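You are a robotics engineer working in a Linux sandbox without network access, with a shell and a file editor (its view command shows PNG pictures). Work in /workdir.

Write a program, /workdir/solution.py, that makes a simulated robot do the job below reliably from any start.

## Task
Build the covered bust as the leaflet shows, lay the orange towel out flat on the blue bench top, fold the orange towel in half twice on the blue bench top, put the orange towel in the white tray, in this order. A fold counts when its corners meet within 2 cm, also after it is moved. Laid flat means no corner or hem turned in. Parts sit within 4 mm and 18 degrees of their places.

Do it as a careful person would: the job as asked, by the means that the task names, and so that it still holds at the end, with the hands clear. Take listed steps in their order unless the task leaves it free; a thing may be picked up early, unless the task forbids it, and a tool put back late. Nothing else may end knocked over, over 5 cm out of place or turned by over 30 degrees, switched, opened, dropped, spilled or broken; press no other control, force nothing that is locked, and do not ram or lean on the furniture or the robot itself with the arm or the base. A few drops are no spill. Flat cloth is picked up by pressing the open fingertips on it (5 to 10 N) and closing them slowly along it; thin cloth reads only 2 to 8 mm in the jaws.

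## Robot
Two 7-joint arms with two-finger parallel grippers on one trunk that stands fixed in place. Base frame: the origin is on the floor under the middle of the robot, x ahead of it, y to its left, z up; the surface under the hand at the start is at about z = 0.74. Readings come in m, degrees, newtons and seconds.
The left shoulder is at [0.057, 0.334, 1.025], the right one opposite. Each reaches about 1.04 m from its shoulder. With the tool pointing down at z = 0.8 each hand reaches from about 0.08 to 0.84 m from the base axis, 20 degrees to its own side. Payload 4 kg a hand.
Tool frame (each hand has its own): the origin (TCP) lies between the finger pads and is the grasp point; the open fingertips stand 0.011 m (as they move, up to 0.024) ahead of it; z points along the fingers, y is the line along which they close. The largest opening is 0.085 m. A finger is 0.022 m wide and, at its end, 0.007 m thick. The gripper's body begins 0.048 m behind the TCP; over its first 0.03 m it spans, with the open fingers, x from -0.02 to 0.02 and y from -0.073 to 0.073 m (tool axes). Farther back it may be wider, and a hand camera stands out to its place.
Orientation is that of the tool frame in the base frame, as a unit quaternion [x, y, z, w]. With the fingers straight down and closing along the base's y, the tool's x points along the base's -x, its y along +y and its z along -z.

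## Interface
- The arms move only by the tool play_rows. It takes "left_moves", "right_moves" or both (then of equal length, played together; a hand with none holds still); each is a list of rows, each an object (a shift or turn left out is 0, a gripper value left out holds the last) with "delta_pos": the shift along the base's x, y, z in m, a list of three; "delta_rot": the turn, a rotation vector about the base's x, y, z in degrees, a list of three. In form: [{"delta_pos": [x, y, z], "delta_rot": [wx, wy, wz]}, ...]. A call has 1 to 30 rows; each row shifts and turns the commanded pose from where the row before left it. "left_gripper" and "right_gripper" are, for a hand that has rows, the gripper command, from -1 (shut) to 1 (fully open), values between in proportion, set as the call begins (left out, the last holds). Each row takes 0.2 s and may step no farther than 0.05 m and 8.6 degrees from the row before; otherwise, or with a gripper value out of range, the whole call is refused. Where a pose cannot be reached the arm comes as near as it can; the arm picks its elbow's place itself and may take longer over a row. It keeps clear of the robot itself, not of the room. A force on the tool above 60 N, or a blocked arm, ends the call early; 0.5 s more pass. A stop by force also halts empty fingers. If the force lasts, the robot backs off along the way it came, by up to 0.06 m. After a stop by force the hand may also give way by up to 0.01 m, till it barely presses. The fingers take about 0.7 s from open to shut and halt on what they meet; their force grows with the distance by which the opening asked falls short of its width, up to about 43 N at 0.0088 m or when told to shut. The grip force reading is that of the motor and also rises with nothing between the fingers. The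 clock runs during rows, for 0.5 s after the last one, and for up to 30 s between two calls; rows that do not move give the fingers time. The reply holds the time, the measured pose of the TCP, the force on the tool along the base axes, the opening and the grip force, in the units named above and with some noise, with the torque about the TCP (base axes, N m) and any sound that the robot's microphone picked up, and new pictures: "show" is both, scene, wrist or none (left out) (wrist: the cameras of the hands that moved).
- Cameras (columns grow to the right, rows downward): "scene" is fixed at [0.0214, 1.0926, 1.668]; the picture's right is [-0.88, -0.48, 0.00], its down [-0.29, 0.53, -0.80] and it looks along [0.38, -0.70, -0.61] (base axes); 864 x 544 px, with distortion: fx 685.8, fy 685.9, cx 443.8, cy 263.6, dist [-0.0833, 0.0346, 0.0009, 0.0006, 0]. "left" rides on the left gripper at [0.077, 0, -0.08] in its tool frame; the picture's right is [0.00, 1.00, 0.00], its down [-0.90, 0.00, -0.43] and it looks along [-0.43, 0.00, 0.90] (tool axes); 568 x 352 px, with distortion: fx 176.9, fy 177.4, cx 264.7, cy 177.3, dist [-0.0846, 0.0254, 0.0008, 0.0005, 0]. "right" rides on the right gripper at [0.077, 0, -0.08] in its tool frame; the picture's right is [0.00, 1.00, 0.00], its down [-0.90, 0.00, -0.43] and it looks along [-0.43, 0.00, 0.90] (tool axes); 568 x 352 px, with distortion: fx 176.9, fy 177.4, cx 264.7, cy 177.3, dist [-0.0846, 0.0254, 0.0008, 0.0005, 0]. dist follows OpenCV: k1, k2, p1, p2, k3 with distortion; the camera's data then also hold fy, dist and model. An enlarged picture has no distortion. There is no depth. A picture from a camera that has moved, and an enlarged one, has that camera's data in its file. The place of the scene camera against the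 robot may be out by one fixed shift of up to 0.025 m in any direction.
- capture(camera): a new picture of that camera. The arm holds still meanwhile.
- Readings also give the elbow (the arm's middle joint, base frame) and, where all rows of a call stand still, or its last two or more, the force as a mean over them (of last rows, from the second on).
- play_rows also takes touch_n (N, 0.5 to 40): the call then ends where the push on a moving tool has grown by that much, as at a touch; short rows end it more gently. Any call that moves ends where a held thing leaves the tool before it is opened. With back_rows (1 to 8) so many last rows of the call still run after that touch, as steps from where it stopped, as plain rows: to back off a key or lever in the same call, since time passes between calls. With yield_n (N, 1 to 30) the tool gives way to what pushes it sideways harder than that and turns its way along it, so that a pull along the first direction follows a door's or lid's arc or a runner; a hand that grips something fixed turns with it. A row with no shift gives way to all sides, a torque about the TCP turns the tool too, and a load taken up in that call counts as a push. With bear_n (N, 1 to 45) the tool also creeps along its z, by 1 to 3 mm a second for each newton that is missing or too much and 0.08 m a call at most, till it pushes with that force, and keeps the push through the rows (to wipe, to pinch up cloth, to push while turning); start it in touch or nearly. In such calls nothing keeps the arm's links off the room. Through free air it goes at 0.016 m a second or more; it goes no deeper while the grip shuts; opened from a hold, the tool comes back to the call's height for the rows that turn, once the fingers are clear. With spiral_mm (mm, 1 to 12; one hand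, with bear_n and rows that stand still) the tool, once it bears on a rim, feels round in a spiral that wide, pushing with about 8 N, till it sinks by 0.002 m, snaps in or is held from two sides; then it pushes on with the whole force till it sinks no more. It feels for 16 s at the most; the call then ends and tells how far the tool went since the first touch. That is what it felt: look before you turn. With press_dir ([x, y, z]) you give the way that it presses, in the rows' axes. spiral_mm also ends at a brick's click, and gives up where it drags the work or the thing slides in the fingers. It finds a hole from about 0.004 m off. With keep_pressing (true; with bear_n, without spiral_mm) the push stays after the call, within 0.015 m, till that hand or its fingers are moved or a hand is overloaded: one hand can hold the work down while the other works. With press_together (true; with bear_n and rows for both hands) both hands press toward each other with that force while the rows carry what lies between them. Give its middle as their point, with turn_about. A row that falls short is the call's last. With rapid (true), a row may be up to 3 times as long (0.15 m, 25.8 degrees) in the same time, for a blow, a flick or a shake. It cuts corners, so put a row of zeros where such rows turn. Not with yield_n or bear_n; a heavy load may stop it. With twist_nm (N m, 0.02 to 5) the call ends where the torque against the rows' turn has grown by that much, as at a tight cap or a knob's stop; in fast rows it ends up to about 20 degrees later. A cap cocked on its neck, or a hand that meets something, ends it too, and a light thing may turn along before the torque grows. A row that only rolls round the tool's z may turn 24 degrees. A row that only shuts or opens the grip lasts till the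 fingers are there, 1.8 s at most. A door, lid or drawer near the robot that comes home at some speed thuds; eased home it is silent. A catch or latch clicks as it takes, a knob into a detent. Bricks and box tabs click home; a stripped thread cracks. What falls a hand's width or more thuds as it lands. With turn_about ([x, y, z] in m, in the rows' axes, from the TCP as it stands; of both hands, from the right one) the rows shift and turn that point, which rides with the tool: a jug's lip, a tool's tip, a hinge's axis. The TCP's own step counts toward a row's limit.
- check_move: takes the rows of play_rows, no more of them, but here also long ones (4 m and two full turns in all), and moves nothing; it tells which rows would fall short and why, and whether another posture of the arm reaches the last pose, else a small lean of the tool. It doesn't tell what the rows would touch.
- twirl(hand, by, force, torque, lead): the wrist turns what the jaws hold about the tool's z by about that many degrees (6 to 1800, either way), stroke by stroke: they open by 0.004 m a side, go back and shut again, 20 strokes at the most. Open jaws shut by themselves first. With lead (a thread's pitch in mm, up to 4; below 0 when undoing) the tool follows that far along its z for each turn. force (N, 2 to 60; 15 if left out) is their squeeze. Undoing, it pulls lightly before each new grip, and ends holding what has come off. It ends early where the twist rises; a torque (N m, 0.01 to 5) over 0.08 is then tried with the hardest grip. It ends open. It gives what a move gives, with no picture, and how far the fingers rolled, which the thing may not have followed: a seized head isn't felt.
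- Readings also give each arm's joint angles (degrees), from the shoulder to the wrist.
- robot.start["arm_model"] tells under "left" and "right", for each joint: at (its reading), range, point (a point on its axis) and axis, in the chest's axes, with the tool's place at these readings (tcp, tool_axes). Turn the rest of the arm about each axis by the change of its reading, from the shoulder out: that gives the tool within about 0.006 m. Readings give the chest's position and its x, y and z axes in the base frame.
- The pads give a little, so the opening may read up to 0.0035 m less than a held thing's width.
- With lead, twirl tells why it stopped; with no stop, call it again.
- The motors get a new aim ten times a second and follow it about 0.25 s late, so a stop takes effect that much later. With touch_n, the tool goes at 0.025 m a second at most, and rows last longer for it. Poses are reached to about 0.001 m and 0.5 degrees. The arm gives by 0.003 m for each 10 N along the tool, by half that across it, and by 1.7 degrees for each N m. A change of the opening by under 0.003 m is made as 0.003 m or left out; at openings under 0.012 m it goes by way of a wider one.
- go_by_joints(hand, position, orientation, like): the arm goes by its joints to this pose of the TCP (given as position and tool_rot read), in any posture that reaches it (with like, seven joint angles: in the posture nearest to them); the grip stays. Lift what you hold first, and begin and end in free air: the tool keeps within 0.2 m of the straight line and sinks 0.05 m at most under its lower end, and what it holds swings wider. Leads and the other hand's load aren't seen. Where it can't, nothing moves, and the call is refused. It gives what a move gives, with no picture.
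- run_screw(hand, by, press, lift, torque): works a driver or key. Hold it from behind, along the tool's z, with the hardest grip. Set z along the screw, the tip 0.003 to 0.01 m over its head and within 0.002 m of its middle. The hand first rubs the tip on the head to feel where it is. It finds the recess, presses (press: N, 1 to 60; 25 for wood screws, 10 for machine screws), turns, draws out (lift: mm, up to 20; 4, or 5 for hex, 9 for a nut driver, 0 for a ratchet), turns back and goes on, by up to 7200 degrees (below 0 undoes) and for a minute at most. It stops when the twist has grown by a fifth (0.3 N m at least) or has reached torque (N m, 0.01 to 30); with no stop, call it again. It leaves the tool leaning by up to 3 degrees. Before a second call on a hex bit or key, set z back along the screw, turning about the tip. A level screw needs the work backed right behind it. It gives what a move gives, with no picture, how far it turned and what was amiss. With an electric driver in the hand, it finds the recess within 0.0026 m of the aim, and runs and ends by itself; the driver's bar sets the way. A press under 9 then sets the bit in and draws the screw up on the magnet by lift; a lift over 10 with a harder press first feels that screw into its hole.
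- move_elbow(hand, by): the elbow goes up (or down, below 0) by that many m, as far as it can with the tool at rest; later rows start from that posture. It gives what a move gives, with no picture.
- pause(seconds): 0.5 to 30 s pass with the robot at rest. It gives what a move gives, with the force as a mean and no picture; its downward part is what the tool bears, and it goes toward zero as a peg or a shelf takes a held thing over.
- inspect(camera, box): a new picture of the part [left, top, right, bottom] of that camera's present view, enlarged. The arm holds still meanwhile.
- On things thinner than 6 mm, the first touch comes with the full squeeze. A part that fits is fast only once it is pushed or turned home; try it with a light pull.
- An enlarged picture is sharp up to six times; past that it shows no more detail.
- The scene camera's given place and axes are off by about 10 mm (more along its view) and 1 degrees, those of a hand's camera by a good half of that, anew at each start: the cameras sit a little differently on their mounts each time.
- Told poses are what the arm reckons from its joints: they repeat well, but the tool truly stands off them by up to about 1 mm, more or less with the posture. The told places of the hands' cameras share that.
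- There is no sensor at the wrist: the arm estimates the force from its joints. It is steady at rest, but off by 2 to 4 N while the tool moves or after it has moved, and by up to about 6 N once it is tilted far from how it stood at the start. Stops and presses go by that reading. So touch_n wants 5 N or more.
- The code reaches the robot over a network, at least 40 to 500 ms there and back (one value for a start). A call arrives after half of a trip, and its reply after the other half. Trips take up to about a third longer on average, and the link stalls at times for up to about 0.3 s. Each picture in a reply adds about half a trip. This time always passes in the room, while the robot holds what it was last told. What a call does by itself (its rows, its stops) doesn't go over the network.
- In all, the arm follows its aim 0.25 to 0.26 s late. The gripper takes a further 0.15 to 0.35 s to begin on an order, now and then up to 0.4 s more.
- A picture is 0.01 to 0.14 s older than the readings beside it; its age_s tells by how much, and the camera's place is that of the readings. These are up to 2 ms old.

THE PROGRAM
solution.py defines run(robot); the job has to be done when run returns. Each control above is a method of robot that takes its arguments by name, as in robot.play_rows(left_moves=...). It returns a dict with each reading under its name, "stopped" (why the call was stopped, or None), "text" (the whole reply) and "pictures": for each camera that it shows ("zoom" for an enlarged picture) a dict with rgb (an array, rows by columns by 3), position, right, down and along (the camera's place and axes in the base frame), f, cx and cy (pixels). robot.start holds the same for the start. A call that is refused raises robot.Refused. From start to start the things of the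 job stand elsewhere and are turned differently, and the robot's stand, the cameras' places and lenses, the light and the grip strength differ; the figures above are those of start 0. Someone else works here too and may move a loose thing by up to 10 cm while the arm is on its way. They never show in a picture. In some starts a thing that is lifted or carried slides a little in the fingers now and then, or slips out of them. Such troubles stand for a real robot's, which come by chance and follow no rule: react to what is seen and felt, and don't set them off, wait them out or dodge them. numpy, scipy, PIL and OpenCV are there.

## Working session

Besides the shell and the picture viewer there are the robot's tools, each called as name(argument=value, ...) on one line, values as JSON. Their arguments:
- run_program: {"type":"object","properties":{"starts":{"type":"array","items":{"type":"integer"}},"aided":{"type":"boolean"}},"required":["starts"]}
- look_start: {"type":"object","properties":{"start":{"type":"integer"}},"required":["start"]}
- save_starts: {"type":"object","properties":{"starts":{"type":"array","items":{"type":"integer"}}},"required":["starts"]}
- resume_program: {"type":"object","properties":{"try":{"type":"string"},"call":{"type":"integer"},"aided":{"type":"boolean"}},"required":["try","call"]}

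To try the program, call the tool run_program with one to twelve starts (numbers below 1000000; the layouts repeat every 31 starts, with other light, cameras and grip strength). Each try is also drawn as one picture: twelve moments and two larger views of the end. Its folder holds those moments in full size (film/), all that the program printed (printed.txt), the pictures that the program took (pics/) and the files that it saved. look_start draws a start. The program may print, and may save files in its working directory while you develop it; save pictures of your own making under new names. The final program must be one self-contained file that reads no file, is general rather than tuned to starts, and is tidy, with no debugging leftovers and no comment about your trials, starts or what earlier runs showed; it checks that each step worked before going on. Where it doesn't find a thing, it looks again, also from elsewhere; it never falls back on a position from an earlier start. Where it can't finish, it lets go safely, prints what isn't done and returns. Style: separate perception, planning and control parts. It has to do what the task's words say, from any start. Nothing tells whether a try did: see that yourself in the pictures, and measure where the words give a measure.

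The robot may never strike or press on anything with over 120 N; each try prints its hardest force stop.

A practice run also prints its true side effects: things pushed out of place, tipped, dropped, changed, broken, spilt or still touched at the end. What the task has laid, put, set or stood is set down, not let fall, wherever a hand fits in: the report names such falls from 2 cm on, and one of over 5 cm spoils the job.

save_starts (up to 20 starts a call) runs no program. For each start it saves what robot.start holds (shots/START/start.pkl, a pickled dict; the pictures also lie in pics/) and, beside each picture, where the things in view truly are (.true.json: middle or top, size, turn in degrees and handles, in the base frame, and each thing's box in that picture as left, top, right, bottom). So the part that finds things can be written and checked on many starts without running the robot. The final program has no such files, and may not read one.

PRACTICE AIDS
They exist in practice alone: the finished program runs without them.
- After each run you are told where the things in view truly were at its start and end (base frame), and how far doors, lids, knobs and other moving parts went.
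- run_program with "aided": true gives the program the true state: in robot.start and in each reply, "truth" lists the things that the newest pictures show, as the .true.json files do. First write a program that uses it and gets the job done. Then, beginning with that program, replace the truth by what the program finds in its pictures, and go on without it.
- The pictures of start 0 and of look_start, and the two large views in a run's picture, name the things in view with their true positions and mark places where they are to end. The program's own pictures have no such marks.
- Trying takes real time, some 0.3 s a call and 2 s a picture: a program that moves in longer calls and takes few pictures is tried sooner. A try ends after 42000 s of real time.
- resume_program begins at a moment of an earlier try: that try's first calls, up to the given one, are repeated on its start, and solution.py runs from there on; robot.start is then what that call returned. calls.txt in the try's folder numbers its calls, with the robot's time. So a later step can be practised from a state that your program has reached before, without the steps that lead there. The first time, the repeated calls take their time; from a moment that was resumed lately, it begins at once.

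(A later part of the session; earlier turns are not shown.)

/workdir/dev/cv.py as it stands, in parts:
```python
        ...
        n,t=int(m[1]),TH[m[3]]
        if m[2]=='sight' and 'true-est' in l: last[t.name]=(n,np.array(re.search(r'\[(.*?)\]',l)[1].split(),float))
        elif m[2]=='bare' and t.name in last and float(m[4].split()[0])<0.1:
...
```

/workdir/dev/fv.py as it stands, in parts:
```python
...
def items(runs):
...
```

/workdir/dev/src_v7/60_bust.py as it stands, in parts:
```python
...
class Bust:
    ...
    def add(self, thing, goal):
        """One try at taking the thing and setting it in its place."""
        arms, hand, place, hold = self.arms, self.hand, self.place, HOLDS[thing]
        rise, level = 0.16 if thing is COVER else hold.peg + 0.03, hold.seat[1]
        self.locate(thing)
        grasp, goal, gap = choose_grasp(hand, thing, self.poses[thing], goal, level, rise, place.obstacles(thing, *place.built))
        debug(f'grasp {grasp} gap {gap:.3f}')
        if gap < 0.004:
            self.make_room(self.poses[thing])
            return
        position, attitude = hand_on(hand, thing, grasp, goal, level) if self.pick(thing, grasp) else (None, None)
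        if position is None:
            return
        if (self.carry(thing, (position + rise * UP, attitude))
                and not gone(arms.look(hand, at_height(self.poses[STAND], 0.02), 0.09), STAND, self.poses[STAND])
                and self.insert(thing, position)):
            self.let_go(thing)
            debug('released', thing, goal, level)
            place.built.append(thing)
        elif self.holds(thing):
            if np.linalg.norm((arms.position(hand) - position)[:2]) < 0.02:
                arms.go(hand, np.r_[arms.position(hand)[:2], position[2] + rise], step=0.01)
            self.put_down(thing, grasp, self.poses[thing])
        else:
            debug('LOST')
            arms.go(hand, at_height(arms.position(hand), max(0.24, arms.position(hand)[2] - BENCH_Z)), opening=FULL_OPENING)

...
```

run_program(starts=[86,87,88,89,90,91,92,93,94,95,96,97])

```text
start 86: the program ran to its end; ended at 756 s after 355 calls; force stops 0; side effects: none; picture: runs/131_start86/film.png
truly, at the start (base frame, m): walnut plinth middle [0.489, 0.493, 0.761], turned 112.0 degrees; grey bust neck middle [0.539, 0.383, 0.772], turned -19.0 degrees; grey bust head middle [0.547, 0.192, 0.773], turned 16.0 degrees; clear dust cover middle [0.692, 0.552, 0.825], turned 144.0 degrees; orange towel middle [0.688, 0.005, 0.76], its own corners [[0.649, 0.038, 0.741], [0.744, 0.107, 0.755], [0.741, 0.004, 0.763], [0.633, -0.119, 0.741]], 30% lying open; blue bench top top [0.77, 0.05, 0.74], turned -90.0 degrees; white tray top [0.61, -0.32, 0.744], turned -90.0 degrees; white tray middle [0.61, -0.32, 0.755], turned -90.0 degrees; bust stand middle [0.715, 0.34, 0.757], turned -90.0 degrees
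truly, at the end (base frame, m): walnut plinth middle [0.716, 0.318, 0.781], turned 89.0 degrees; grey bust neck middle [0.716, 0.324, 0.814], turned -93.0 degrees; grey bust head middle [0.717, 0.35, 0.863], turned -91.0 degrees; clear dust cover middle [0.717, 0.339, 0.839], turned 143.0 degrees; orange towel middle [0.605, -0.322, 0.748], its own corners [[0.508, -0.263, 0.75], [0.508, -0.263, 0.748], [0.51, -0.268, 0.747], [0.518, -0.269, 0.745]], 27% lying open; blue bench top top [0.77, 0.05, 0.74], turned -90.0 degrees; white tray top [0.61, -0.32, 0.744], turned -90.0 degrees; white tray middle [0.61, -0.32, 0.755], turned -90.0 degrees
The covered bust is built, and the folded towel lies in the tray.

start 87: the program ran to its end; ended at 3816 s after 1806 calls; force stops 0; side effects: none; picture: runs/131_start87/film.png
truly, at the start (base frame, m): walnut plinth middle [0.455, 0.346, 0.761], turned 31.0 degrees; grey bust neck middle [0.642, 0.028, 0.772], turned -121.0 degrees; grey bust head middle [0.443, 0.088, 0.773], turned -87.0 degrees; clear dust cover middle [0.618, 0.363, 0.825], turned 91.0 degrees; orange towel middle [0.651, -0.16, 0.757], its own corners [[0.62, -0.114, 0.741], [0.742, -0.123, 0.763], [0.682, -0.193, 0.784], [0.555, -0.259, 0.741]], 29% lying open; blue bench top top [0.72, -0.1, 0.74], turned -90.0 degrees; white tray top [0.56, -0.47, 0.744], turned -90.0 degrees; bust stand middle [0.665, 0.19, 0.757], turned -90.0 degrees
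truly, at the end (base frame, m): walnut plinth middle [0.666, 0.168, 0.781], turned -2.0 degrees; grey bust neck middle [0.666, 0.174, 0.814], turned -95.0 degrees; grey bust head middle [0.667, 0.199, 0.863], turned -91.0 degrees; clear dust cover middle [0.665, 0.189, 0.839], turned 90.0 degrees; orange towel middle [0.558, -0.462, 0.748], its own corners [[0.469, -0.395, 0.748], [0.474, -0.396, 0.746], [0.473, -0.389, 0.755], [0.484, -0.415, 0.749]], 27% lying open; blue bench top top [0.72, -0.1, 0.74], turned -90.0 degrees; white tray top [0.56, -0.47, 0.744], turned -90.0 degrees; white tray middle [0.56, -0.47, 0.755], turned -90.0 degrees
The covered bust is built, and the folded towel lies in the tray.

start 88: the program ran to its end; ended at 1190 s after 562 calls; force stops 0; side effects: none; picture: runs/131_start88/film.png
truly, at the start (base frame, m): walnut plinth middle [0.489, 0.448, 0.761], turned -137.0 degrees; grey bust neck middle [0.53, 0.346, 0.772], turned -8.0 degrees; grey bust head middle [0.546, 0.136, 0.773], turned -37.0 degrees; clear dust cover middle [0.685, 0.467, 0.825], turned -89.0 degrees; orange towel middle [0.666, -0.086, 0.758], its own corners [[0.637, -0.038, 0.741], [0.765, -0.006, 0.751], [0.728, -0.091, 0.771], [0.587, -0.193, 0.741]], 31% lying open; blue bench top top [0.77, 0.0, 0.74], turned -90.0 degrees; white tray top [0.61, -0.37, 0.744], turned -90.0 degrees; bust stand middle [0.715, 0.29, 0.757], turned -90.0 degrees; white tray middle [0.61, -0.37, 0.755], turned -90.0 degrees
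truly, at the end (base frame, m): walnut plinth middle [0.715, 0.267, 0.781], turned 175.0 degrees; grey bust neck middle [0.716, 0.272, 0.814], turned -99.0 degrees; grey bust head middle [0.72, 0.297, 0.863], turned -99.0 degrees; clear dust cover middle [0.713, 0.29, 0.839], turned -90.0 degrees; orange towel middle [0.606, -0.368, 0.748], its own corners [[0.52, -0.301, 0.746], [0.516, -0.301, 0.747], [0.513, -0.314, 0.752], [0.513, -0.313, 0.754]], 27% lying open; blue bench top top [0.77, 0.0, 0.74], turned -90.0 degrees; white tray top [0.61, -0.37, 0.744], turned -90.0 degrees; white tray middle [0.61, -0.37, 0.755], turned -90.0 degrees
The covered bust is built, and the folded towel lies in the tray.

start 89: the program ran to its end; ended at 824 s after 397 calls; force stops 0; side effects: none; picture: runs/131_start89/film.png
truly, at the start (base frame, m): walnut plinth middle [0.465, 0.255, 0.761], turned 93.0 degrees; grey bust neck middle [0.399, 0.422, 0.772], turned 157.0 degrees; grey bust head middle [0.469, 0.158, 0.773], turned -140.0 degrees; clear dust cover middle [0.63, 0.394, 0.825], turned 10.0 degrees; orange towel middle [0.602, -0.122, 0.758], its own corners [[0.559, -0.09, 0.741], [0.659, -0.023, 0.759], [0.657, -0.123, 0.76], [0.537, -0.248, 0.741]], 30% lying open; blue bench top top [0.67, -0.1, 0.74], turned -90.0 degrees; white tray top [0.51, -0.47, 0.744], turned -90.0 degrees; bust stand middle [0.615, 0.19, 0.757], turned -90.0 degrees; leaflet middle [0.819, 0.003, 0.873], turned -97.0 degrees; white tray middle [0.51, -0.47, 0.755], turned -90.0 degrees
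truly, at the end (base frame, m): walnut plinth middle [0.616, 0.167, 0.781], turned 89.0 degrees; grey bust neck middle [0.616, 0.172, 0.814], turned -90.0 degrees; grey bust head middle [0.616, 0.198, 0.863], turned -90.0 degrees; clear dust cover middle [0.617, 0.19, 0.839], turned 5.0 degrees; orange towel middle [0.51, -0.465, 0.748], its own corners [[0.426, -0.403, 0.747], [0.425, -0.399, 0.745], [0.421, -0.397, 0.754], [0.421, -0.398, 0.747]], 27% lying open; blue bench top top [0.67, -0.1, 0.74], turned -90.0 degrees; white tray top [0.51, -0.47, 0.744], turned -90.0 degrees; white tray middle [0.51, -0.47, 0.755], turned -90.0 degrees; bust stand middle [0.615, 0.19, 0.757], turned -90.0 degrees
The covered bust is built, and the folded towel lies in the tray.

start 90: the program ran to its end; ended at 617 s after 300 calls; force stops 0; side effects: none; picture: runs/131_start90/film.png
truly, at the start (base frame, m): walnut plinth middle [0.454, 0.342, 0.761], turned -131.0 degrees; grey bust neck middle [0.474, 0.02, 0.772], turned 15.0 degrees; grey bust head middle [0.449, 0.233, 0.773], turned 66.0 degrees; clear dust cover middle [0.612, 0.373, 0.825], turned 156.0 degrees; orange towel middle [0.655, -0.181, 0.759], its own corners [[0.629, -0.148, 0.742], [0.72, -0.096, 0.753], [0.687, -0.195, 0.788], [0.575, -0.316, 0.741]], 32% lying open; blue bench top top [0.72, -0.1, 0.74], turned -90.0 degrees; white tray top [0.56, -0.47, 0.744], turned -90.0 degrees; white tray middle [0.56, -0.47, 0.755], turned -90.0 degrees; bust stand middle [0.665, 0.19, 0.757], turned -90.0 degrees
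truly, at the end (base frame, m): walnut plinth middle [0.666, 0.168, 0.781], turned -91.0 degrees; grey bust neck middle [0.666, 0.173, 0.814], turned -93.0 degrees; grey bust head middle [0.667, 0.199, 0.863], turned -92.0 degrees; clear dust cover middle [0.666, 0.188, 0.839], turned 156.0 degrees; orange towel middle [0.568, -0.472, 0.748], its own corners [[0.476, -0.414, 0.75], [0.476, -0.411, 0.755], [0.48, -0.405, 0.745], [0.476, -0.413, 0.748]], 25% lying open; blue bench top top [0.72, -0.1, 0.74], turned -90.0 degrees; white tray top [0.56, -0.47, 0.744], turned -90.0 degrees; white tray middle [0.56, -0.47, 0.755], turned -90.0 degrees
The covered bust is built, and the folded towel lies in the tray.

start 91: the program ran to its end; ended at 697 s after 309 calls; force stops 0; side effects: none; picture: runs/131_start91/film.png
truly, at the start (base frame, m): walnut plinth middle [0.525, 0.295, 0.761], turned -123.0 degrees; grey bust neck middle [0.51, 0.139, 0.772], turned 67.0 degrees; grey bust head middle [0.587, 0.072, 0.773], turned 96.0 degrees; clear dust cover middle [0.663, 0.381, 0.825], turned 149.0 degrees; orange towel middle [0.672, -0.17, 0.757], its own corners [[0.666, -0.113, 0.741], [0.787, -0.133, 0.765], [0.763, -0.285, 0.743], [0.548, -0.243, 0.741]], 34% lying open; blue bench top top [0.82, -0.1, 0.74], turned -90.0 degrees; white tray top [0.66, -0.47, 0.744], turned -90.0 degrees
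truly, at the end (base frame, m): walnut plinth middle [0.766, 0.168, 0.781], turned -90.0 degrees; grey bust neck middle [0.766, 0.174, 0.814], turned -92.0 degrees; grey bust head middle [0.766, 0.2, 0.863], turned -90.0 degrees; clear dust cover middle [0.765, 0.191, 0.839], turned 148.0 degrees; orange towel middle [0.652, -0.463, 0.748], its own corners [[0.568, -0.396, 0.745], [0.563, -0.402, 0.748], [0.563, -0.397, 0.751], [0.564, -0.395, 0.753]], 27% lying open; blue bench top top [0.82, -0.1, 0.74], turned -90.0 degrees; white tray top [0.66, -0.47, 0.744], turned -90.0 degrees
The covered bust is built, and the folded towel lies in the tray.

start 92: the program ran to its end; ended at 895 s after 456 calls; force stops 0; side effects: none; picture: runs/131_start92/film.png
truly, at the start (base frame, m): walnut plinth middle [0.528, 0.13, 0.761], turned 135.0 degrees; grey bust neck middle [0.452, 0.335, 0.772], turned -117.0 degrees; grey bust head middle [0.506, -0.003, 0.773], turned -159.0 degrees; clear dust cover middle [0.582, 0.383, 0.825], turned 90.0 degrees; orange towel middle [0.626, -0.088, 0.756], its own corners [[0.608, -0.026, 0.741], [0.734, -0.012, 0.756], [0.747, -0.175, 0.741], [0.534, -0.177, 0.741]], 37% lying open; blue bench top top [0.72, -0.1, 0.74], turned -90.0 degrees; white tray top [0.56, -0.47, 0.744], turned -90.0 degrees; bust stand middle [0.665, 0.19, 0.757], turned -90.0 degrees; white tray middle [0.56, -0.47, 0.755], turned -90.0 degrees
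truly, at the end (base frame, m): walnut plinth middle [0.666, 0.167, 0.781], turned 178.0 degrees; grey bust neck middle [0.666, 0.173, 0.814], turned -93.0 degrees; grey bust head middle [0.667, 0.199, 0.863], turned -91.0 degrees; clear dust cover middle [0.664, 0.189, 0.839], turned 89.0 degrees; orange towel middle [0.549, -0.465, 0.748], its own corners [[0.457, -0.403, 0.746], [0.464, -0.403, 0.745], [0.456, -0.403, 0.758], [0.455, -0.405, 0.747]], 27% lying open; blue bench top top [0.72, -0.1, 0.74], turned -90.0 degrees; white tray top [0.56, -0.47, 0.744], turned -90.0 degrees; white tray middle [0.56, -0.47, 0.755], turned -90.0 degrees
The covered bust is built, and the folded towel lies in the tray.

start 93: the program ran to its end; ended at 2194 s after 944 calls; force stops 0; side effects: none; picture: runs/131_start93/film.png
truly, at the start (base frame, m): walnut plinth middle [0.505, 0.332, 0.761], turned -121.0 degrees; grey bust neck middle [0.436, 0.429, 0.772], turned 59.0 degrees; grey bust head middle [0.427, 0.18, 0.773], turned -22.0 degrees; clear dust cover middle [0.668, 0.507, 0.825], turned 28.0 degrees; orange towel middle [0.556, -0.039, 0.758], its own corners [[0.532, 0.002, 0.741], [0.645, 0.035, 0.761], [0.614, -0.051, 0.775], [0.482, -0.156, 0.741]], 30% lying open; blue bench top top [0.72, 0.0, 0.74], turned -90.0 degrees; white tray top [0.56, -0.37, 0.744], turned -90.0 degrees; bust stand middle [0.665, 0.29, 0.757], turned -90.0 degrees; white tray middle [0.56, -0.37, 0.755], turned -90.0 degrees
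truly, at the end (base frame, m): walnut plinth middle [0.666, 0.267, 0.781], turned -92.0 degrees; grey bust neck middle [0.666, 0.272, 0.814], turned -95.0 degrees; grey bust head middle [0.668, 0.298, 0.863], turned -95.0 degrees; clear dust cover middle [0.663, 0.291, 0.839], turned 31.0 degrees; orange towel middle [0.553, -0.361, 0.748], its own corners [[0.463, -0.293, 0.749], [0.465, -0.294, 0.75], [0.469, -0.296, 0.745], [0.462, -0.298, 0.748]], 25% lying open; blue bench top top [0.72, 0.0, 0.74], turned -90.0 degrees; white tray top [0.56, -0.37, 0.744], turned -90.0 degrees; white tray middle [0.56, -0.37, 0.755], turned -90.0 degrees; bust stand middle [0.665, 0.29, 0.757], turned -90.0 degrees
The covered bust is built, and the folded towel lies in the tray.

start 94: the program ran to its end; ended at 3997 s after 1926 calls; force stops 0; side effects: none; picture: runs/131_start94/film.png
truly, at the start (base frame, m): walnut plinth middle [0.424, 0.153, 0.761], turned -116.0 degrees; grey bust neck middle [0.521, 0.388, 0.772], turned -122.0 degrees; grey bust head middle [0.532, 0.096, 0.773], turned 123.0 degrees; clear dust cover middle [0.708, 0.323, 0.825], turned -138.0 degrees; orange towel middle [0.571, -0.214, 0.759], its own corners [[0.532, -0.182, 0.741], [0.63, -0.111, 0.754], [0.62, -0.21, 0.769], [0.516, -0.348, 0.741]], 30% lying open; blue bench top top [0.72, -0.15, 0.74], turned -90.0 degrees; white tray top [0.56, -0.52, 0.744], turned -90.0 degrees; white tray middle [0.56, -0.52, 0.755], turned -90.0 degrees; bust stand middle [0.665, 0.14, 0.757], turned -90.0 degrees; leaflet middle [0.876, -0.218, 0.873], turned -78.0 degrees
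truly, at the end (base frame, m): walnut plinth middle [0.665, 0.118, 0.781], turned -91.0 degrees; grey bust neck middle [0.665, 0.123, 0.814], turned -92.0 degrees; grey bust head middle [0.665, 0.15, 0.863], turned -91.0 degrees; clear dust cover middle [0.666, 0.14, 0.839], turned -140.0 degrees; orange towel middle [0.557, -0.516, 0.748], its own corners [[0.466, -0.462, 0.746], [0.468, -0.461, 0.745], [0.468, -0.45, 0.748], [0.464, -0.451, 0.746]], 27% lying open; blue bench top top [0.72, -0.15, 0.74], turned -90.0 degrees; white tray top [0.56, -0.52, 0.744], turned -90.0 degrees; white tray middle [0.56, -0.52, 0.755], turned -90.0 degrees
The covered bust is built, and the folded towel lies in the tray.

start 95: the program ran to its end; ended at 785 s after 437 calls; force stops 0; side effects: none; picture: runs/131_start95/film.png
truly, at the start (base frame, m): walnut plinth middle [0.529, 0.041, 0.761], turned 63.0 degrees; grey bust neck middle [0.482, -0.082, 0.772], turned -139.0 degrees; grey bust head middle [0.544, 0.184, 0.773], turned 48.0 degrees; clear dust cover middle [0.771, 0.335, 0.825], turned -172.0 degrees; orange towel middle [0.677, -0.173, 0.76], its own corners [[0.634, -0.127, 0.743], [0.724, -0.065, 0.76], [0.81, -0.209, 0.753], [0.608, -0.3, 0.741]], 32% lying open; blue bench top top [0.77, -0.15, 0.74], turned -90.0 degrees; white tray top [0.61, -0.52, 0.744], turned -90.0 degrees; bust stand middle [0.715, 0.14, 0.757], turned -90.0 degrees; white tray middle [0.61, -0.52, 0.755], turned -90.0 degrees
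truly, at the end (base frame, m): walnut plinth middle [0.715, 0.118, 0.781], turned 90.0 degrees; grey bust neck middle [0.714, 0.124, 0.814], turned -89.0 degrees; grey bust head middle [0.713, 0.15, 0.863], turned -90.0 degrees; clear dust cover middle [0.714, 0.141, 0.839], turned -179.0 degrees; orange towel middle [0.601, -0.517, 0.747], its own corners [[0.509, -0.455, 0.746], [0.511, -0.455, 0.748], [0.517, -0.452, 0.745], [0.509, -0.458, 0.745]], 26% lying open; blue bench top top [0.77, -0.15, 0.74], turned -90.0 degrees; white tray top [0.61, -0.52, 0.744], turned -90.0 degrees
The covered bust is built, and the folded towel lies in the tray.

start 96: the program ran to its end; ended at 2590 s after 1307 calls; force stops 0; side effects: none; picture: runs/131_start96/film.png
truly, at the start (base frame, m): walnut plinth middle [0.504, 0.395, 0.761], turned -114.0 degrees; grey bust neck middle [0.469, 0.294, 0.772], turned 137.0 degrees; grey bust head middle [0.494, 0.187, 0.773], turned 116.0 degrees; clear dust cover middle [0.636, 0.362, 0.825], turned -97.0 degrees; orange towel middle [0.568, -0.152, 0.757], its own corners [[0.524, -0.119, 0.741], [0.623, -0.063, 0.752], [0.652, -0.154, 0.789], [0.509, -0.29, 0.741]], 34% lying open; blue bench top top [0.72, -0.1, 0.74], turned -90.0 degrees; white tray top [0.56, -0.47, 0.744], turned -90.0 degrees; bust stand middle [0.665, 0.19, 0.757], turned -90.0 degrees; white tray middle [0.56, -0.47, 0.755], turned -90.0 degrees; leaflet middle [0.859, -0.215, 0.873], turned -96.0 degrees
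truly, at the end (base frame, m): walnut plinth middle [0.666, 0.167, 0.781], turned 179.0 degrees; grey bust neck middle [0.666, 0.173, 0.814], turned -93.0 degrees; grey bust head middle [0.667, 0.199, 0.863], turned -91.0 degrees; clear dust cover middle [0.666, 0.188, 0.839], turned -98.0 degrees; orange towel middle [0.558, -0.467, 0.748], its own corners [[0.464, -0.404, 0.748], [0.471, -0.409, 0.757], [0.47, -0.403, 0.745], [0.468, -0.405, 0.747]], 26% lying open; blue bench top top [0.72, -0.1, 0.74], turned -90.0 degrees; white tray top [0.56, -0.47, 0.744], turned -90.0 degrees; white tray middle [0.56, -0.47, 0.755], turned -90.0 degrees
The covered bust is built, and the folded towel lies in the tray.

start 97: the program ran to its end; ended at 643 s after 356 calls; force stops 0; side effects: none; picture: runs/131_start97/film.png
truly, at the start (base frame, m): walnut plinth middle [0.52, 0.414, 0.761], turned 36.0 degrees; grey bust neck middle [0.529, 0.272, 0.772], turned 62.0 degrees; grey bust head middle [0.59, 0.171, 0.773], turned 95.0 degrees; clear dust cover middle [0.729, 0.473, 0.825], turned -143.0 degrees; orange towel middle [0.665, -0.068, 0.759], its own corners [[0.633, -0.01, 0.741], [0.769, -0.004, 0.756], [0.706, -0.095, 0.756], [0.555, -0.162, 0.741]], 31% lying open; blue bench top top [0.77, -0.05, 0.74], turned -90.0 degrees; white tray top [0.61, -0.42, 0.744], turned -90.0 degrees; bust stand middle [0.715, 0.24, 0.757], turned -90.0 degrees
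truly, at the end (base frame, m): walnut plinth middle [0.716, 0.218, 0.781], turned -1.0 degrees; grey bust neck middle [0.716, 0.224, 0.814], turned -92.0 degrees; grey bust head middle [0.717, 0.25, 0.863], turned -91.0 degrees; clear dust cover middle [0.715, 0.24, 0.839], turned -145.0 degrees; orange towel middle [0.608, -0.421, 0.748], its own corners [[0.513, -0.362, 0.746], [0.514, -0.363, 0.75], [0.522, -0.356, 0.745], [0.517, -0.358, 0.745]], 26% lying open; blue bench top top [0.77, -0.05, 0.74], turned -90.0 degrees; white tray top [0.61, -0.42, 0.744], turned -90.0 degrees; white tray middle [0.61, -0.42, 0.755], turned -90.0 degrees
The covered bust is built, and the folded towel lies in the tray.
```

```bash
cd /workdir; cmp solution.py dev/final_v7.py && echo same; ls runs/131_start87 | head; ls runs/131_start87/pics | tail -4; ls runs/131_start87/film | tail -3
python3 - <<'E'
import numpy as np
D={86:([[508,-263,750],[508,-263,748],[510,-268,747],[518,-269,745]],(715,340),(716,318),(716,324),(717,350)),
87:([[469,-395,748],[474,-396,746],[473,-389,755],[484,-415,749]],(665,190),(666,168),(666,174),(667,199)),
88:([[520,-301,746],[516,-301,747],[513,-314,752],[513,-313,754]],(715,290),(715,267),(716,272),(720,297)),
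89:([[426,-403,747],[425,-399,745],[421,-397,754],[421,-398,747]],(615,190),(616,167),(616,172),(616,198)),
90:([[476,-414,750],[476,-411,755],[480,-405,745],[476,-413,748]],(665,190),(666,168),(666,173),(667,199)),
91:([[568,-396,745],[563,-402,748],[563,-397,751],[564,-395,753]],(765,190),(766,168),(766,174),(766,200)),
92:([[457,-403,746],[464,-403,745],[456,-403,758],[455,-405,747]],(665,190),(666,167),(666,173),(667,199)),
93:([[463,-293,749],[465,-294,750],[469,-296,745],[462,-298,748]],(665,290),(666,267),(666,272),(668,298)),
94:([[466,-462,746],[468,-461,745],[468,-450,748],[464,-451,746]],(665,140),(665,118),(665,123),(665,150)),
95:([[509,-455,746],[511,-455,748],[517,-452,745],[509,-458,745]],(715,140),(715,118),(714,124),(713,150)),
96:([[464,-404,748],[471,-409,757],[470,-403,745],[468,-405,747]],(665,190),(666,167),(666,173),(667,199)),
97:([[513,-362,746],[514,-363,750],[522,-356,745],[517,-358,745]],(715,240),(716,218),(716,224),(717,250))}
for s,(c,st,*p) in D.items():
    c=np.array(c);print(s,'corners %.0f'%np.linalg.norm(c[:,None]-c,axis=2).max(),'part offsets',np.round(np.linalg.norm(np.array(p)-st-np.array([[0,-22],[0,-16.5],[0,10]]),axis=1),1))
E
```

```text
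same
calls.txt
film
film.png
pics
printed.txt
solution.py
994_zoom.json
994_zoom.png
997_zoom.json
997_zoom.png
09_2842s.png
10_3318s.png
11_3816s.png
86 corners 13 part offsets [1.  1.1 2. ]
87 corners 29 part offsets [1.  1.1 2.2]
88 corners 16 part offsets [1.  1.8 5.8]
89 corners 10 part offsets [1.4 1.8 2.2]
90 corners 12 part offsets [1.  1.1 2.2]
91 corners 9 part offsets [1.  1.1 1. ]
92 corners 15 part offsets [1.4 1.1 2.2]
93 corners 8 part offsets [1.4 1.8 3.6]
94 corners 12 part offsets [0.  0.5 0. ]
95 corners 10 part offsets [0.  1.1 2. ]
96 corners 13 part offsets [1.4 1.1 2.2]
97 corners 12 part offsets [1.  1.1 2. ]
```

View /workdir/runs/131_start88/film.png

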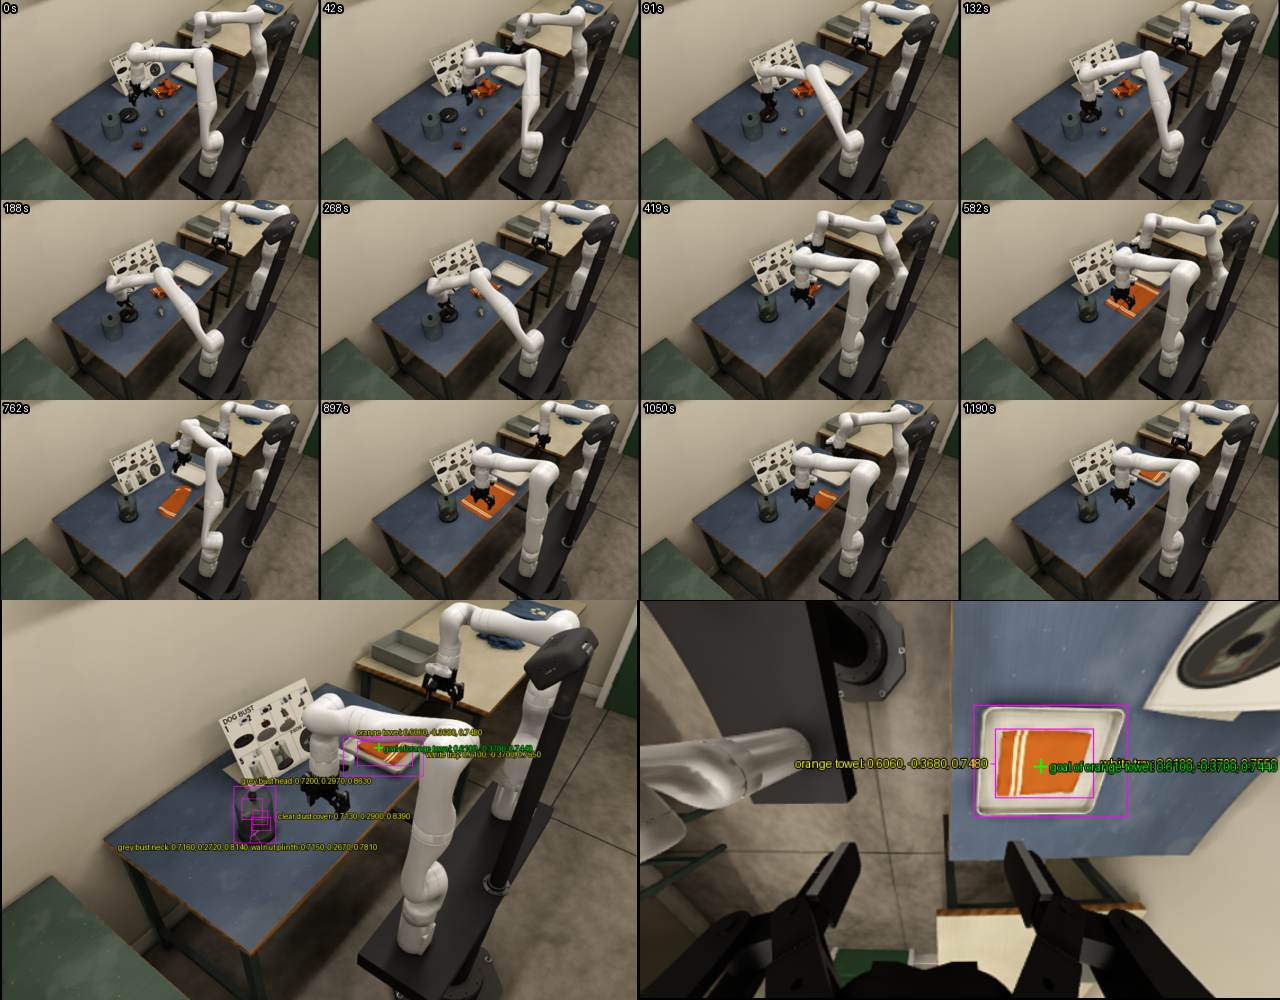

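```bash
cd /workdir; cat src/20_things.py; sed -n '/^# Planning: grasps/,$p' src/40_plan.py | head -120; grep -h -E 'nose|released' runs/117_start*/log.txt | sed 's/| w.*//' | awk '{$1="";$2="";print}' | grep -v 'nose None' | grep -E 'neck|head|plinth' | sed 's/released//;s/true-est//;s/tilt.*//' | paste - - - | cut -c1-200
```

```text
# ======================================================================================
# Perception: the bust's parts, the stand and the cover
# ======================================================================================
# A pose is [x, y, yaw]. A part's own frame has its origin at the hole in its foot and x toward the nose.


def placed(points, pose, level=0.0):
    """Points of a thing's own frame, with the thing at that pose and so high over the bench."""
    return turned(points, pose[2]) + at_height(pose, level)


class Hulls:
    """A solid made of convex pieces, each given by its corners."""

    def __init__(self, *pieces):
        self.balls = np.c_[np.vstack(pieces), np.zeros(sum(map(len, pieces)))]
        self.cuts = np.cumsum([len(piece) for piece in pieces])[:-1]

    def gaps(self, view, pixels, centres):
        """How far the pixels' rays pass outside the solid whose corners stand at these centres."""
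        gaps = []
        for piece in np.split(view.project(centres), self.cuts):
            corners = piece[cv2.convexHull(piece.astype(np.float32), returnPoints=False)[:, 0]]
            edges = np.roll(corners, -1, axis=0) - corners
            normals = edges[:, ::-1] * [1, -1] / np.linalg.norm(edges, axis=1, keepdims=True)
            gaps.append((pixels @ normals.T - (corners * normals).sum(axis=1)).max(axis=1))
        return np.min(gaps, axis=0) * view.pixel_size(centres.mean(axis=0))

    def surface(self):
        shares = np.array([(a, b, 20 - a - b) for a in range(21) for b in range(21 - a)]) / 20
        points = np.vstack([shares @ piece[face] for piece in np.split(self.balls[:, :3], self.cuts)
                            for face in ConvexHull(piece).simplices])
        return points[np.unique(np.round(points / 0.0025), axis=0, return_index=True)[1]]


class Balls:
    """A solid made of overlapping balls, given as x, y, z and radius in millimetres."""

    def __init__(self, balls):
        self.balls = np.array(balls) / 1000

    def gaps(self, view, pixels, centres):
        """How far the pixels' rays pass outside the solid whose balls stand at these centres."""
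        offsets = centres - view.origin
        across = (offsets ** 2).sum(axis=1) - (view.rays(pixels) @ offsets.T) ** 2
        return (np.sqrt(np.maximum(across, 0)) - self.balls[:, 3]).min(axis=1)

    def surface(self):
        ways = Rotation.random(150, random_state=0).apply(UP)
        points = (self.balls[:, None, :3] + self.balls[:, None, 3:] * ways).reshape(-1, 3)
        depth = (self.balls[:, 3] - np.linalg.norm(points[:, None] - self.balls[:, :3], axis=2)).max(axis=1)
        return np.maximum(points[depth < 0.0003], [-1, -1, 0])


def block(half, low, high):
    return [[x, y, z] for x in (-half, half) for y in (-half, half) for z in (low, high)]


def rings(*sizes):
    """Corners of a round solid with these (radius, height) pairs."""
    return np.array([[*(radius * direction(angle)), height] for radius, height in sizes for angle in range(0, 360, 10)])


def mirrored(height, half):
    """Corners of a level section that is alike on both sides, from those of one side in millimetres."""
    return [[x / 1000, side * y / 1000, height] for x, y in half for side in (1, -1)]


# height: of the face that the next thing sits on; period: the turn after which it looks the same (0: any)
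Thing = namedtuple("Thing", "name material backdrop solid height period tolerance")
STAND = Thing("stand", "black", "clear", Hulls(rings((0.0668, 0), (0.0668, 0.013))), 0.020, 0, 0.003)
COVER = Thing("cover", "tint", "bench", Hulls(rings((0.059, 0), (0.0625, 0.148))), 0.15, 0, 0.003)
PLINTH = Thing("plinth", "wood", "clear", Hulls(block(0.023, 0, 0.022), block(0.003, 0.022, 0.042)), 0.022, 90, 0.0015)
NECK = Thing("neck", "stone", "clear", Hulls(
    np.vstack([mirrored(0, [(24.7, 0), (20.1, 9.3), (14.3, 17.8), (-6.2, 17.7), (-17.8, 12.6), (-18.7, 0)]),
               mirrored(0.024, [(23.0, 9.3), (7.0, 18.4), (-12.0, 11.0)]),
               mirrored(0.048, [(32.6, 0), (26.4, 8.3), (20.0, 13.8), (12.0, 16.2), (4.0, 14.0), (-4.4, 9.5)])]),
    np.add(block(0.003, 0.048, 0.064), [0.0137, 0, 0])), 0.048, 360, 0.0016)
HEAD = Thing("head", "stone", "clear", Balls([
    [0.6, -2.5, 17.1, 16.4], [8.6, 0.5, 12.8, 18.6], [44.1, 0.1, 11.1, 10.3], [-2.9, -12.0, 39.3, 7.8],
    [-3.8, 11.2, 47.2, 6.7], [30.4, 0.1, 12.3, 12.0], [-4.9, -11.2, 53.4, 5.1], [-2.4, 11.5, 36.0, 8.0],
    [-0.4, 2.9, 14.9, 15.7], [-5.7, 11.3, 59.0, 4.1], [14.4, -0.6, 18.3, 16.1], [-2.1, -11.3, 31.9, 8.4],
    [-0.9, -0.1, 13.8, 17.9], [53.4, 0.1, 15.8, 5.0], [5.2, 12.2, 6.8, 8.0], [5.7, -10.7, 8.2, 9.3],
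    [4.3, -0.8, 30.5, 6.7], [38.5, -1.0, 9.0, 10.0], [39.2, 0.1, 13.0, 10.0], [-2.5, 12.1, 29.0, 7.9],
    [-5.5, -11.5, 60.6, 2.7], [-4.0, -12.0, 46.8, 6.6], [14.6, -7.4, 8.3, 9.6], [-1.3, -0.1, 11.7, 17.5],
    [-5.0, 3.1, 3.0, 9.9], [23.6, -0.2, 14.1, 12.9]]), 0.065, 360, 0.0013)
PARTS = (PLINTH, NECK, HEAD)


def mask_of(view, thing, least=5):
    mask = view.shows(thing.material, least)
    if thing.name in ("plinth", "neck"):
        mask = mask | view.shows("brass", 3)
    return cv2.morphologyEx(mask, cv2.MORPH_CLOSE, disc(5))


def contours_of(mask):
    return cv2.findContours(mask, cv2.RETR_EXTERNAL, cv2.CHAIN_APPROX_NONE)[0]


def outlines(view, thing, share=0.3):
    """For each patch of the thing's material: its contour, and the part of it that borders on the bench."""
    by_bench = cv2.dilate(view.shows(thing.backdrop), disc(11))
    by_bench[[0, -1]] = by_bench[:, [0, -1]] = 0
    for contour in contours_of(mask_of(view, thing)):
        free = by_bench[contour[:, 0, 1], contour[:, 0, 0]] > 0
        if free.sum() > 60 and free.mean() > share:
            yield contour, contour[free, 0][::1 + free.sum() // 150].astype(float)


def fit_pose(view, pixels, thing, guess, level):
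    """The pose near the guess at which the thing's outline passes through the pixels, and how far off it is."""
    def gaps(pose):
        return thing.solid.gaps(view, pixels, placed(thing.solid.balls[:, :3], pose, level))

    scale = np.array([0.001, 0.001, 3.0 if thing.period else 0.0])
    fit = least_squares(lambda step: gaps(guess + step * scale) / 0.001, np.zeros(3), loss="soft_l1", max_nfev=25)
    return guess + fit.x * scale, float(np.percentile(np.abs(fit.fun), 75)) * 0.001


def silhouette(view, thing, pose, level=0.0, margin=0.0):
    """Mask, at a third of the view's size, of where the thing would show, less that margin."""
    rows, columns = np.mgrid[:view.rgb.shape[0]:3, :view.rgb.shape[1]:3]
    pixels = np.c_[columns.ravel(), rows.ravel()].astype(float)
    return thing.solid.gaps(view, pixels, placed(thing.solid.balls[:, :3], pose, level)).reshape(rows.shape) < -margin


def gone(view, thing, pose, level=0.0):
    """Whether bare bench shows where the thing should be."""
    inside = silhouette(view, thing, pose, level, 0.003)
    bare = view.shows("bench", 9)[::3, ::3] & (view.tone[::3, ::3, 2] > -0.6)
    debug(f'bare {thing.name} {(bare & inside).sum() / max(inside.sum(), 1):.2f}')
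    return (bare & inside).sum() > 0.2 * inside.sum()


def sightings(view, thing, level):
    """Each pose at which the view shows the thing standing upright, with a weight for how well."""
    middle = thing.solid.balls[:, :3].mean(axis=0)
    breadth = np.ptp(thing.solid.balls[:, 1]) + 2 * np.median(thing.solid.balls[:, 3])
    for contour, pixels in outlines(view, thing):
        spot = view.on_level(contour[:, 0].mean(axis=0), level + middle[2])
        size = np.sqrt(cv2.contourArea(contour)) * view.pixel_size(at_height(spot, level + middle[2]))
        if not 0.5 < size / breadth < 2.5:
            continue
        guesses = [np.r_[spot - turned(middle, yaw)[:2], yaw] for yaw in range(0, max(thing.period, 1), 45)]
        pose, misfit = min((fit_pose(view, pixels, thing, guess, level) for guess in guesses), key=lambda fit: fit[1])
        inside = silhouette(view, thing, pose, level)
        patch = cv2.fillPoly(np.zeros(view.rgb.shape[:2], np.uint8), [contour if thing.period else cv2.convexHull(contour)], 1)
        overlap = (inside & patch[::3, ::3]).sum() / max((inside | patch[::3, ::3]).sum(), 1)
        if misfit < thing.tolerance and overlap > 0.72:
            yield pose, overlap ** 4 * len(pixels) / len(contour) ** 0.5 / (misfit + 0.0003)


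def find(views, thing, level=0.0, taken=()):
    """The pose of the upright thing that the views best agree on, or None. Other things stand at the taken poses."""
    seen = [(pose, weight) for view in views for pose, weight in sightings(view, thing, level)
            if all(np.linalg.norm(pose[:2] - other[:2]) > 0.03 for other in taken)]
    if not seen:
        return None
    poses, weights = np.array([pose for pose, _ in seen]), np.array([weight for _, weight in seen])
    close = np.linalg.norm(poses[:, None, :2] - poses[None, :, :2], axis=2) < 0.015
    return poses[np.argmax(close @ weights + weights)]


def find_fallen(views, thing, spot):
    """The surface points of a part that lies about there in any way and the way to its top, from views of several sides; or None."""
    balls, sights, rays = thing.solid.balls, [], []
    for view in views:
        aim = tuple(view.project(at_height(spot, 0.02)))
        contour = max(contours_of(mask_of(view, thing, 11)), key=lambda c: cv2.pointPolygonTest(c, aim, True), default=None)
        if contour is not None and 0.025 < np.sqrt(cv2.contourArea(contour)) * view.pixel_size(at_height(spot, 0)) < 0.075:
            sights.append((view, contour[::1 + len(contour) // 60, 0].astype(float)))
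            rays.append(view.rays(contour[:, 0].mean(axis=0)))
    if len(sights) < 3:
        return None
    across = [np.eye(3) - np.outer(ray, ray) for ray in rays]
    centre = np.linalg.solve(sum(across), sum(a @ view.origin for a, (view, _) in zip(across, sights)))
    middle = np.median(thing.solid.surface(), axis=0)

    def gaps(state):
        centres = Rotation.from_rotvec(state[:3]).apply(balls[:, :3] - middle) + centre + 0.03 * state[3:]
        return np.concatenate([thing.solid.gaps(view, pixels, centres) for view, pixels in sights]) / 0.001

    guesses = np.c_[Rotation.random(700, random_state=0).as_rotvec(), np.zeros((700, 3))]
    guesses = sorted(guesses, key=lambda guess: np.abs(gaps(guess)).mean())[:20]
    fit = min((least_squares(gaps, guess, loss="soft_l1", max_nfev=25) for guess in guesses),
              key=lambda fit: fit.cost + 2 * Rotation.from_rotvec(fit.x[:3]).apply(UP)[2])  # a hidden peg points down
    if np.percentile(np.abs(fit.fun), 75) * 0.001 > 1.3 * thing.tolerance:
        return None
    rotation = Rotation.from_rotvec(fit.x[:3])
    return rotation.apply(thing.solid.surface() - middle) + centre + 0.03 * fit.x[3:], rotation.apply(UP)


def nose_heading(view, stand):
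    """The heading of the stand's lettering, which runs from near its middle toward the nose; None if hidden."""
    parts = cv2.dilate(view.shows("stone", 11) | view.shows("wood", 11), disc(9))
    spots = view.on_level(np.argwhere((view.tone[..., 2] > 0.55) & (parts == 0))[:, ::-1], STAND.height) - stand[:2]
    spots = spots[np.abs(np.linalg.norm(spots, axis=1) - 0.036) < 0.02]
    if len(spots) < 30:
        return None
    spots = spots[np.linalg.norm(spots - np.median(spots, axis=0), axis=1) < 0.026]
    spread, axes = np.linalg.eigh(np.cov(spots.T))
    if not (spread[0] < 0.004 ** 2 and spread[1] > 0.008 ** 2):
        return None
    return heading(axes[:, 1] * np.sign(axes[:, 1] @ spots.mean(axis=0)))


def find_peg(view, near, height):
    """The middle of the brass peg's top that stands about there and so high, or None."""
    pixels = np.argwhere(view.shows("brass", 3))[:, ::-1]
    spots = view.on_level(pixels, height)
    close = np.linalg.norm(spots - near[:2], axis=1) < 0.009
    if close.sum() < 20:
        return None
    light = view.tone[pixels[close, 1], pixels[close, 0], 2]
    return spots[close][light > np.percentile(light, 90) - 0.35].mean(axis=0)


def peg_up(view, part, pose):
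    """Whether the part's peg, if it has one, shows on top of it."""
    if part is HEAD:
        return True
    tip = placed(part.solid.balls[-7::2, :3].mean(axis=0), pose)
    return find_peg(view, tip, tip[2] - BENCH_Z) is not None


# Planning: grasps of the bust's parts and the cover
# ======================================================================================

STAND_PEG = -0.0218
SLACK = 0.018  # how much wider than a fallen part the jaws open
# point: of the tool, in the thing's frame; seat: where the thing's origin ends, along the stand's nose and up;
# peg: the height of the peg or step that it goes over
Hold = namedtuple("Hold", "point width opening turns seat peg")
HOLDS = {
    PLINTH: Hold([0, 0, 0.026], 0.046, 0.066, range(0, 360, 90), (STAND_PEG, 0.020), 0.014),
    NECK: Hold([0.0062, 0, 0.034], 0.0372, 0.058, (0, 180), (STAND_PEG, 0.042), 0.020),
    HEAD: Hold([0.005, 0, 0.030], 0.040, 0.060, (0, 180), (STAND_PEG + 0.0137, 0.090), 0.016),
    COVER: Hold([0, 0, 0.174], 0.027, 0.060, range(0, 360, 15), (0, 0.014), 0.006),
}
# point: of the tool, from the bench under the thing's middle; flaw: how far it is from a flat and central hold
Grasp = namedtuple("Grasp", "point attitude width flaw")


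def seat_pose(thing, stand):
    along, level = HOLDS[thing].seat
    return np.r_[stand[:2] + along * direction(stand[2]), stand[2]], level


def hand_at(hand, point, grasp, pose, level=0.0):
    """The waypoint of a hand that holds a thing at that pose; its point and grasp (an attitude) are in the thing's frame."""
    position = placed(point, pose, level)
    return position, unwound(hand, position, np.r_[grasp[0] + pose[2], turned(grasp[1:], pose[2])])


def hand_on(hand, thing, grasp, pose, level=0.0):
    return hand_at(hand, HOLDS[thing].point, grasp, pose, level)


def choose_grasp(hand, thing, pose, goal, level, rise, columns):
    """The grasp with which the hand is best clear and within reach where it takes the thing and where it sets it.

    Returns the grasp, the goal with the yaw that suits it, and the gap that is left.
    """
    balls, best = hand_balls(HOLDS[thing].opening), (-np.inf, None, None, -1.0)
    goal_yaws = {360: [0], 90: [0, 90, 180, 270], 0: range(0, 360, 30)}[thing.period]
    for turn, pitch, roll in product(HOLDS[thing].turns, (0, 12, -12, 24, -24), (0, 6, -6) if thing.period else (0,)):
        grasp = np.r_[turn, turned([pitch, roll], turn)]
        taking = hand_on(hand, thing, grasp, pose)
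        if not reachable(hand, taking[0] + 0.03 * UP, taking[1]):
            continue
        gap_taking = clearance(taking, balls, columns)
        for extra in goal_yaws:
            setting = hand_on(hand, thing, grasp, goal + [0, 0, extra], level)
            if reachable(hand, setting[0] + rise * UP, setting[1]):
                gap = min(gap_taking, clearance(setting, balls, columns))
                score = 1000 * min(gap, 0.02) - abs(pitch) / 6 - abs(roll) - abs(setting[1][0] - taking[1][0]) / 100
                if score > best[0]:
                    best = score, grasp, goal + [0, 0, extra], gap
    return best[1:]


def probe_offsets():
    """Offsets (along and across the fingers' width) at which to feel for a peg, the likeliest first."""
    offsets = 0.0022 * np.array([(i + j / 2, 0.866 * j) for i in range(-5, 6) for j in range(-3, 4)])
    odds = np.linalg.norm(offsets / [0.007, 0.005], axis=1)
    return offsets[np.argsort(odds)][:np.sum(odds < 1)]


def free_spots(plan, columns):
    """A few spots in front of the left arm with room round them, the roomiest first."""
    spots = np.array(list(product(np.arange(0.4, 0.74, 0.02), np.arange(0.0, 0.62, 0.02))))
    gaps = (np.linalg.norm(spots[:, None] - columns[:, :2], axis=2) - columns[:, 2]).min(axis=1, initial=1.0)
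    room, chosen = np.minimum(gaps, plan.room(spots)), []
    for index in np.argsort(-room):
        if not chosen or room[index] > 0.06 and np.linalg.norm(spots[index] - chosen, axis=1).min() > 0.07:
            chosen.append(spots[index])
    return chosen[:8]


def grasps_of_fallen(points):
    """Grasps with level jaws of a thing with these points on its surface, the firmest first."""
    middle, grasps = points.mean(axis=0), []
    pads = np.array(list(product(np.arange(-0.04, 0.041, 0.005), np.arange(-0.05, 0.03, 0.005))))
    for yaw, pitch in product(range(0, 180, 10), range(-60, 61, 12)):
        attitude = np.r_[yaw, pitch * direction(yaw)]
        tool = tool_rotation(attitude)
        local = tool.inv().apply(points - middle)
        askew = tool.inv().apply([[*direction(yaw + 90 + turn), 0] for turn in (-12, 0, 12)])
        beside, ahead = (local[:, ::2] - pads[:, None]).transpose(2, 0, 1)
        outside = np.maximum(np.abs(beside) - 0.011, ahead - FINGERTIP)
        for pad, edge, depth in zip(pads, outside, ahead):
            firm, loose = local[edge < -0.002], local[edge < 0.003]
            if len(firm) < 12 or depth.min() < -0.04:
                continue
            touches = [np.average(firm, axis=0, weights=np.exp(side * firm[:, 1] / 0.0007)) for side in (1, -1)]
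            width = np.ptp(firm[:, 1])
            slope, skew = np.ptp(loose[:, 1]) - width, np.linalg.norm((touches[0] - touches[1])[::2])
            twist = width - np.ptp(firm @ askew.T, axis=0).min()  # by so much the jaws could close if the thing turned
            if 0.006 < width < 0.052 and slope < 0.004 and skew < 0.002 + 0.2 * width:
                centre = np.mean(touches, axis=0)
                position = middle + tool.apply([pad[0], centre[1], pad[1]])
                flaw = 2 * slope + skew + 5 * twist + 0.15 * np.linalg.norm(centre)
                grasps += [Grasp(position, attitude + [turn, 0, 0], width, flaw) for turn in (0, 180)]
    grasps = sorted(filter(over_bench, grasps), key=lambda grasp: grasp.flaw)
    return [grasp for grasp in grasps if grasp.flaw < grasps[0].flaw + 0.008]


def over_bench(grasp):
    """Whether fingertips, knuckles and camera stay above the bench."""
    tips = [[x, side * ((grasp.width + SLACK) / 2 + 0.007), FINGERTIP + 0.002, 0.001] for x in (-0.011, 0.011) for side in (1, -1)]
    balls = np.vstack([tips, hand_balls(grasp.width + SLACK) + [0, 0, 0, 0.002]])
    balls = balls[(balls[:, 2] > FINGERTIP) | (balls[:, 2] < -0.02)]
    return (grasp.point[2] + tool_rotation(grasp.attitude).apply(balls[:, :3])[:, 2] - balls[:, 3]).min() > 0


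def uprighted(grasps, points, up, left):
    """Pairs of a grasp and what becomes of it when the thing is turned upright but for so many degrees; one for each attitude."""
    change = Rotation.from_rotvec(unit(np.cross(up, UP)) * (np.arccos(up[2]) - np.radians(left)))
    foot, pairs = np.r_[change.apply(points).mean(axis=0)[:2], change.apply(points)[:, 2].min()], {}
    for grasp in grasps:
        end = grasp._replace(point=change.apply(grasp.point) - foot, attitude=tool_attitude(change * tool_rotation(grasp.attitude), 0))
        if np.linalg.norm(end.attitude[1:]) < 70 and over_bench(end):
            pairs.setdefault(tuple(grasp.attitude), (grasp, end))
    return list(pairs.values())

   plinth  [1.4 0.1] z 0 yaw 0.3 	   neck  [ 1.7 -0.6] z 0 yaw -0.7 	   head  [0.9 0.8] z -0 yaw -0.7 
   plinth  [ 0.3 -0.4] z 0 yaw 0.4 	   neck  [0.1 0.2] z 0 yaw -2.6 	   head  [2.1 1.1] z -0 yaw -0.6 
   plinth  [ 0. -0.9] z 0 yaw 0.0 	   neck  [0.5 0.3] z 0 yaw 0.0 	   head  [ 1.3 -0.5] z -0 yaw 0.0 
   plinth  [1.2 0.6] z 0 yaw 0.0 	   neck  [-0. 1.] z 0 yaw -2.0 	   head  [-0.3 1.2] z -0 yaw -1.0 
   plinth  [-1.7 -0.7] z 0 yaw -0.3 	   neck  [-1.2 -1.5] z 0 yaw -1.3 	   head  [ 1. -0.1] z -0 yaw 0.7 
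   plinth  [-0.6 0.3] z 0 yaw 0.1 	   neck  [-0.3 -0.5] z 0 yaw -0.9 	   head  [-0.8 0.4] z -0 yaw 1.1 
   plinth  [ 1.3 -0.4] z 0 yaw 0.3 	   neck  [ 0.2 -2.1] z 0 yaw -1.7 	   head  [0.4 0.7] z -0 yaw 0.3 
   plinth  [ 2.3 -1.2] z 0 yaw 0.1 	   neck  [ 1.4 -1.5] z 0 yaw -0.9 	   head  [ 2.1 -1.2] z -0 yaw 0.1 
   plinth  [-1.1 -0. ] z 0 yaw 0.1 	   neck  [-0.2 0.5] z 0 yaw 0.1 	   head  [0.7 2. ] z -0 yaw -1.9 
   plinth  [ 0.8 -0.9] z 0 yaw 0.3 	   neck  [ 0.3 -1.1] z 0 yaw -1.7 	   head  [ 1.5 -1. ] z -0 yaw -0.7 
   plinth  [1.2 2. ] z 0 yaw 0.8 	   neck  [0.2 0.2] z 0 yaw -2.2 	   head  [0.5 2.7] z -0 yaw -0.2 
   plinth  [ 0.5 -0.2] z 0 yaw -0.3 	   neck  [-0.2 -0.2] z 0 yaw 0.7 	   head  [-0.4 0.2] z -0 yaw 0.7 
```

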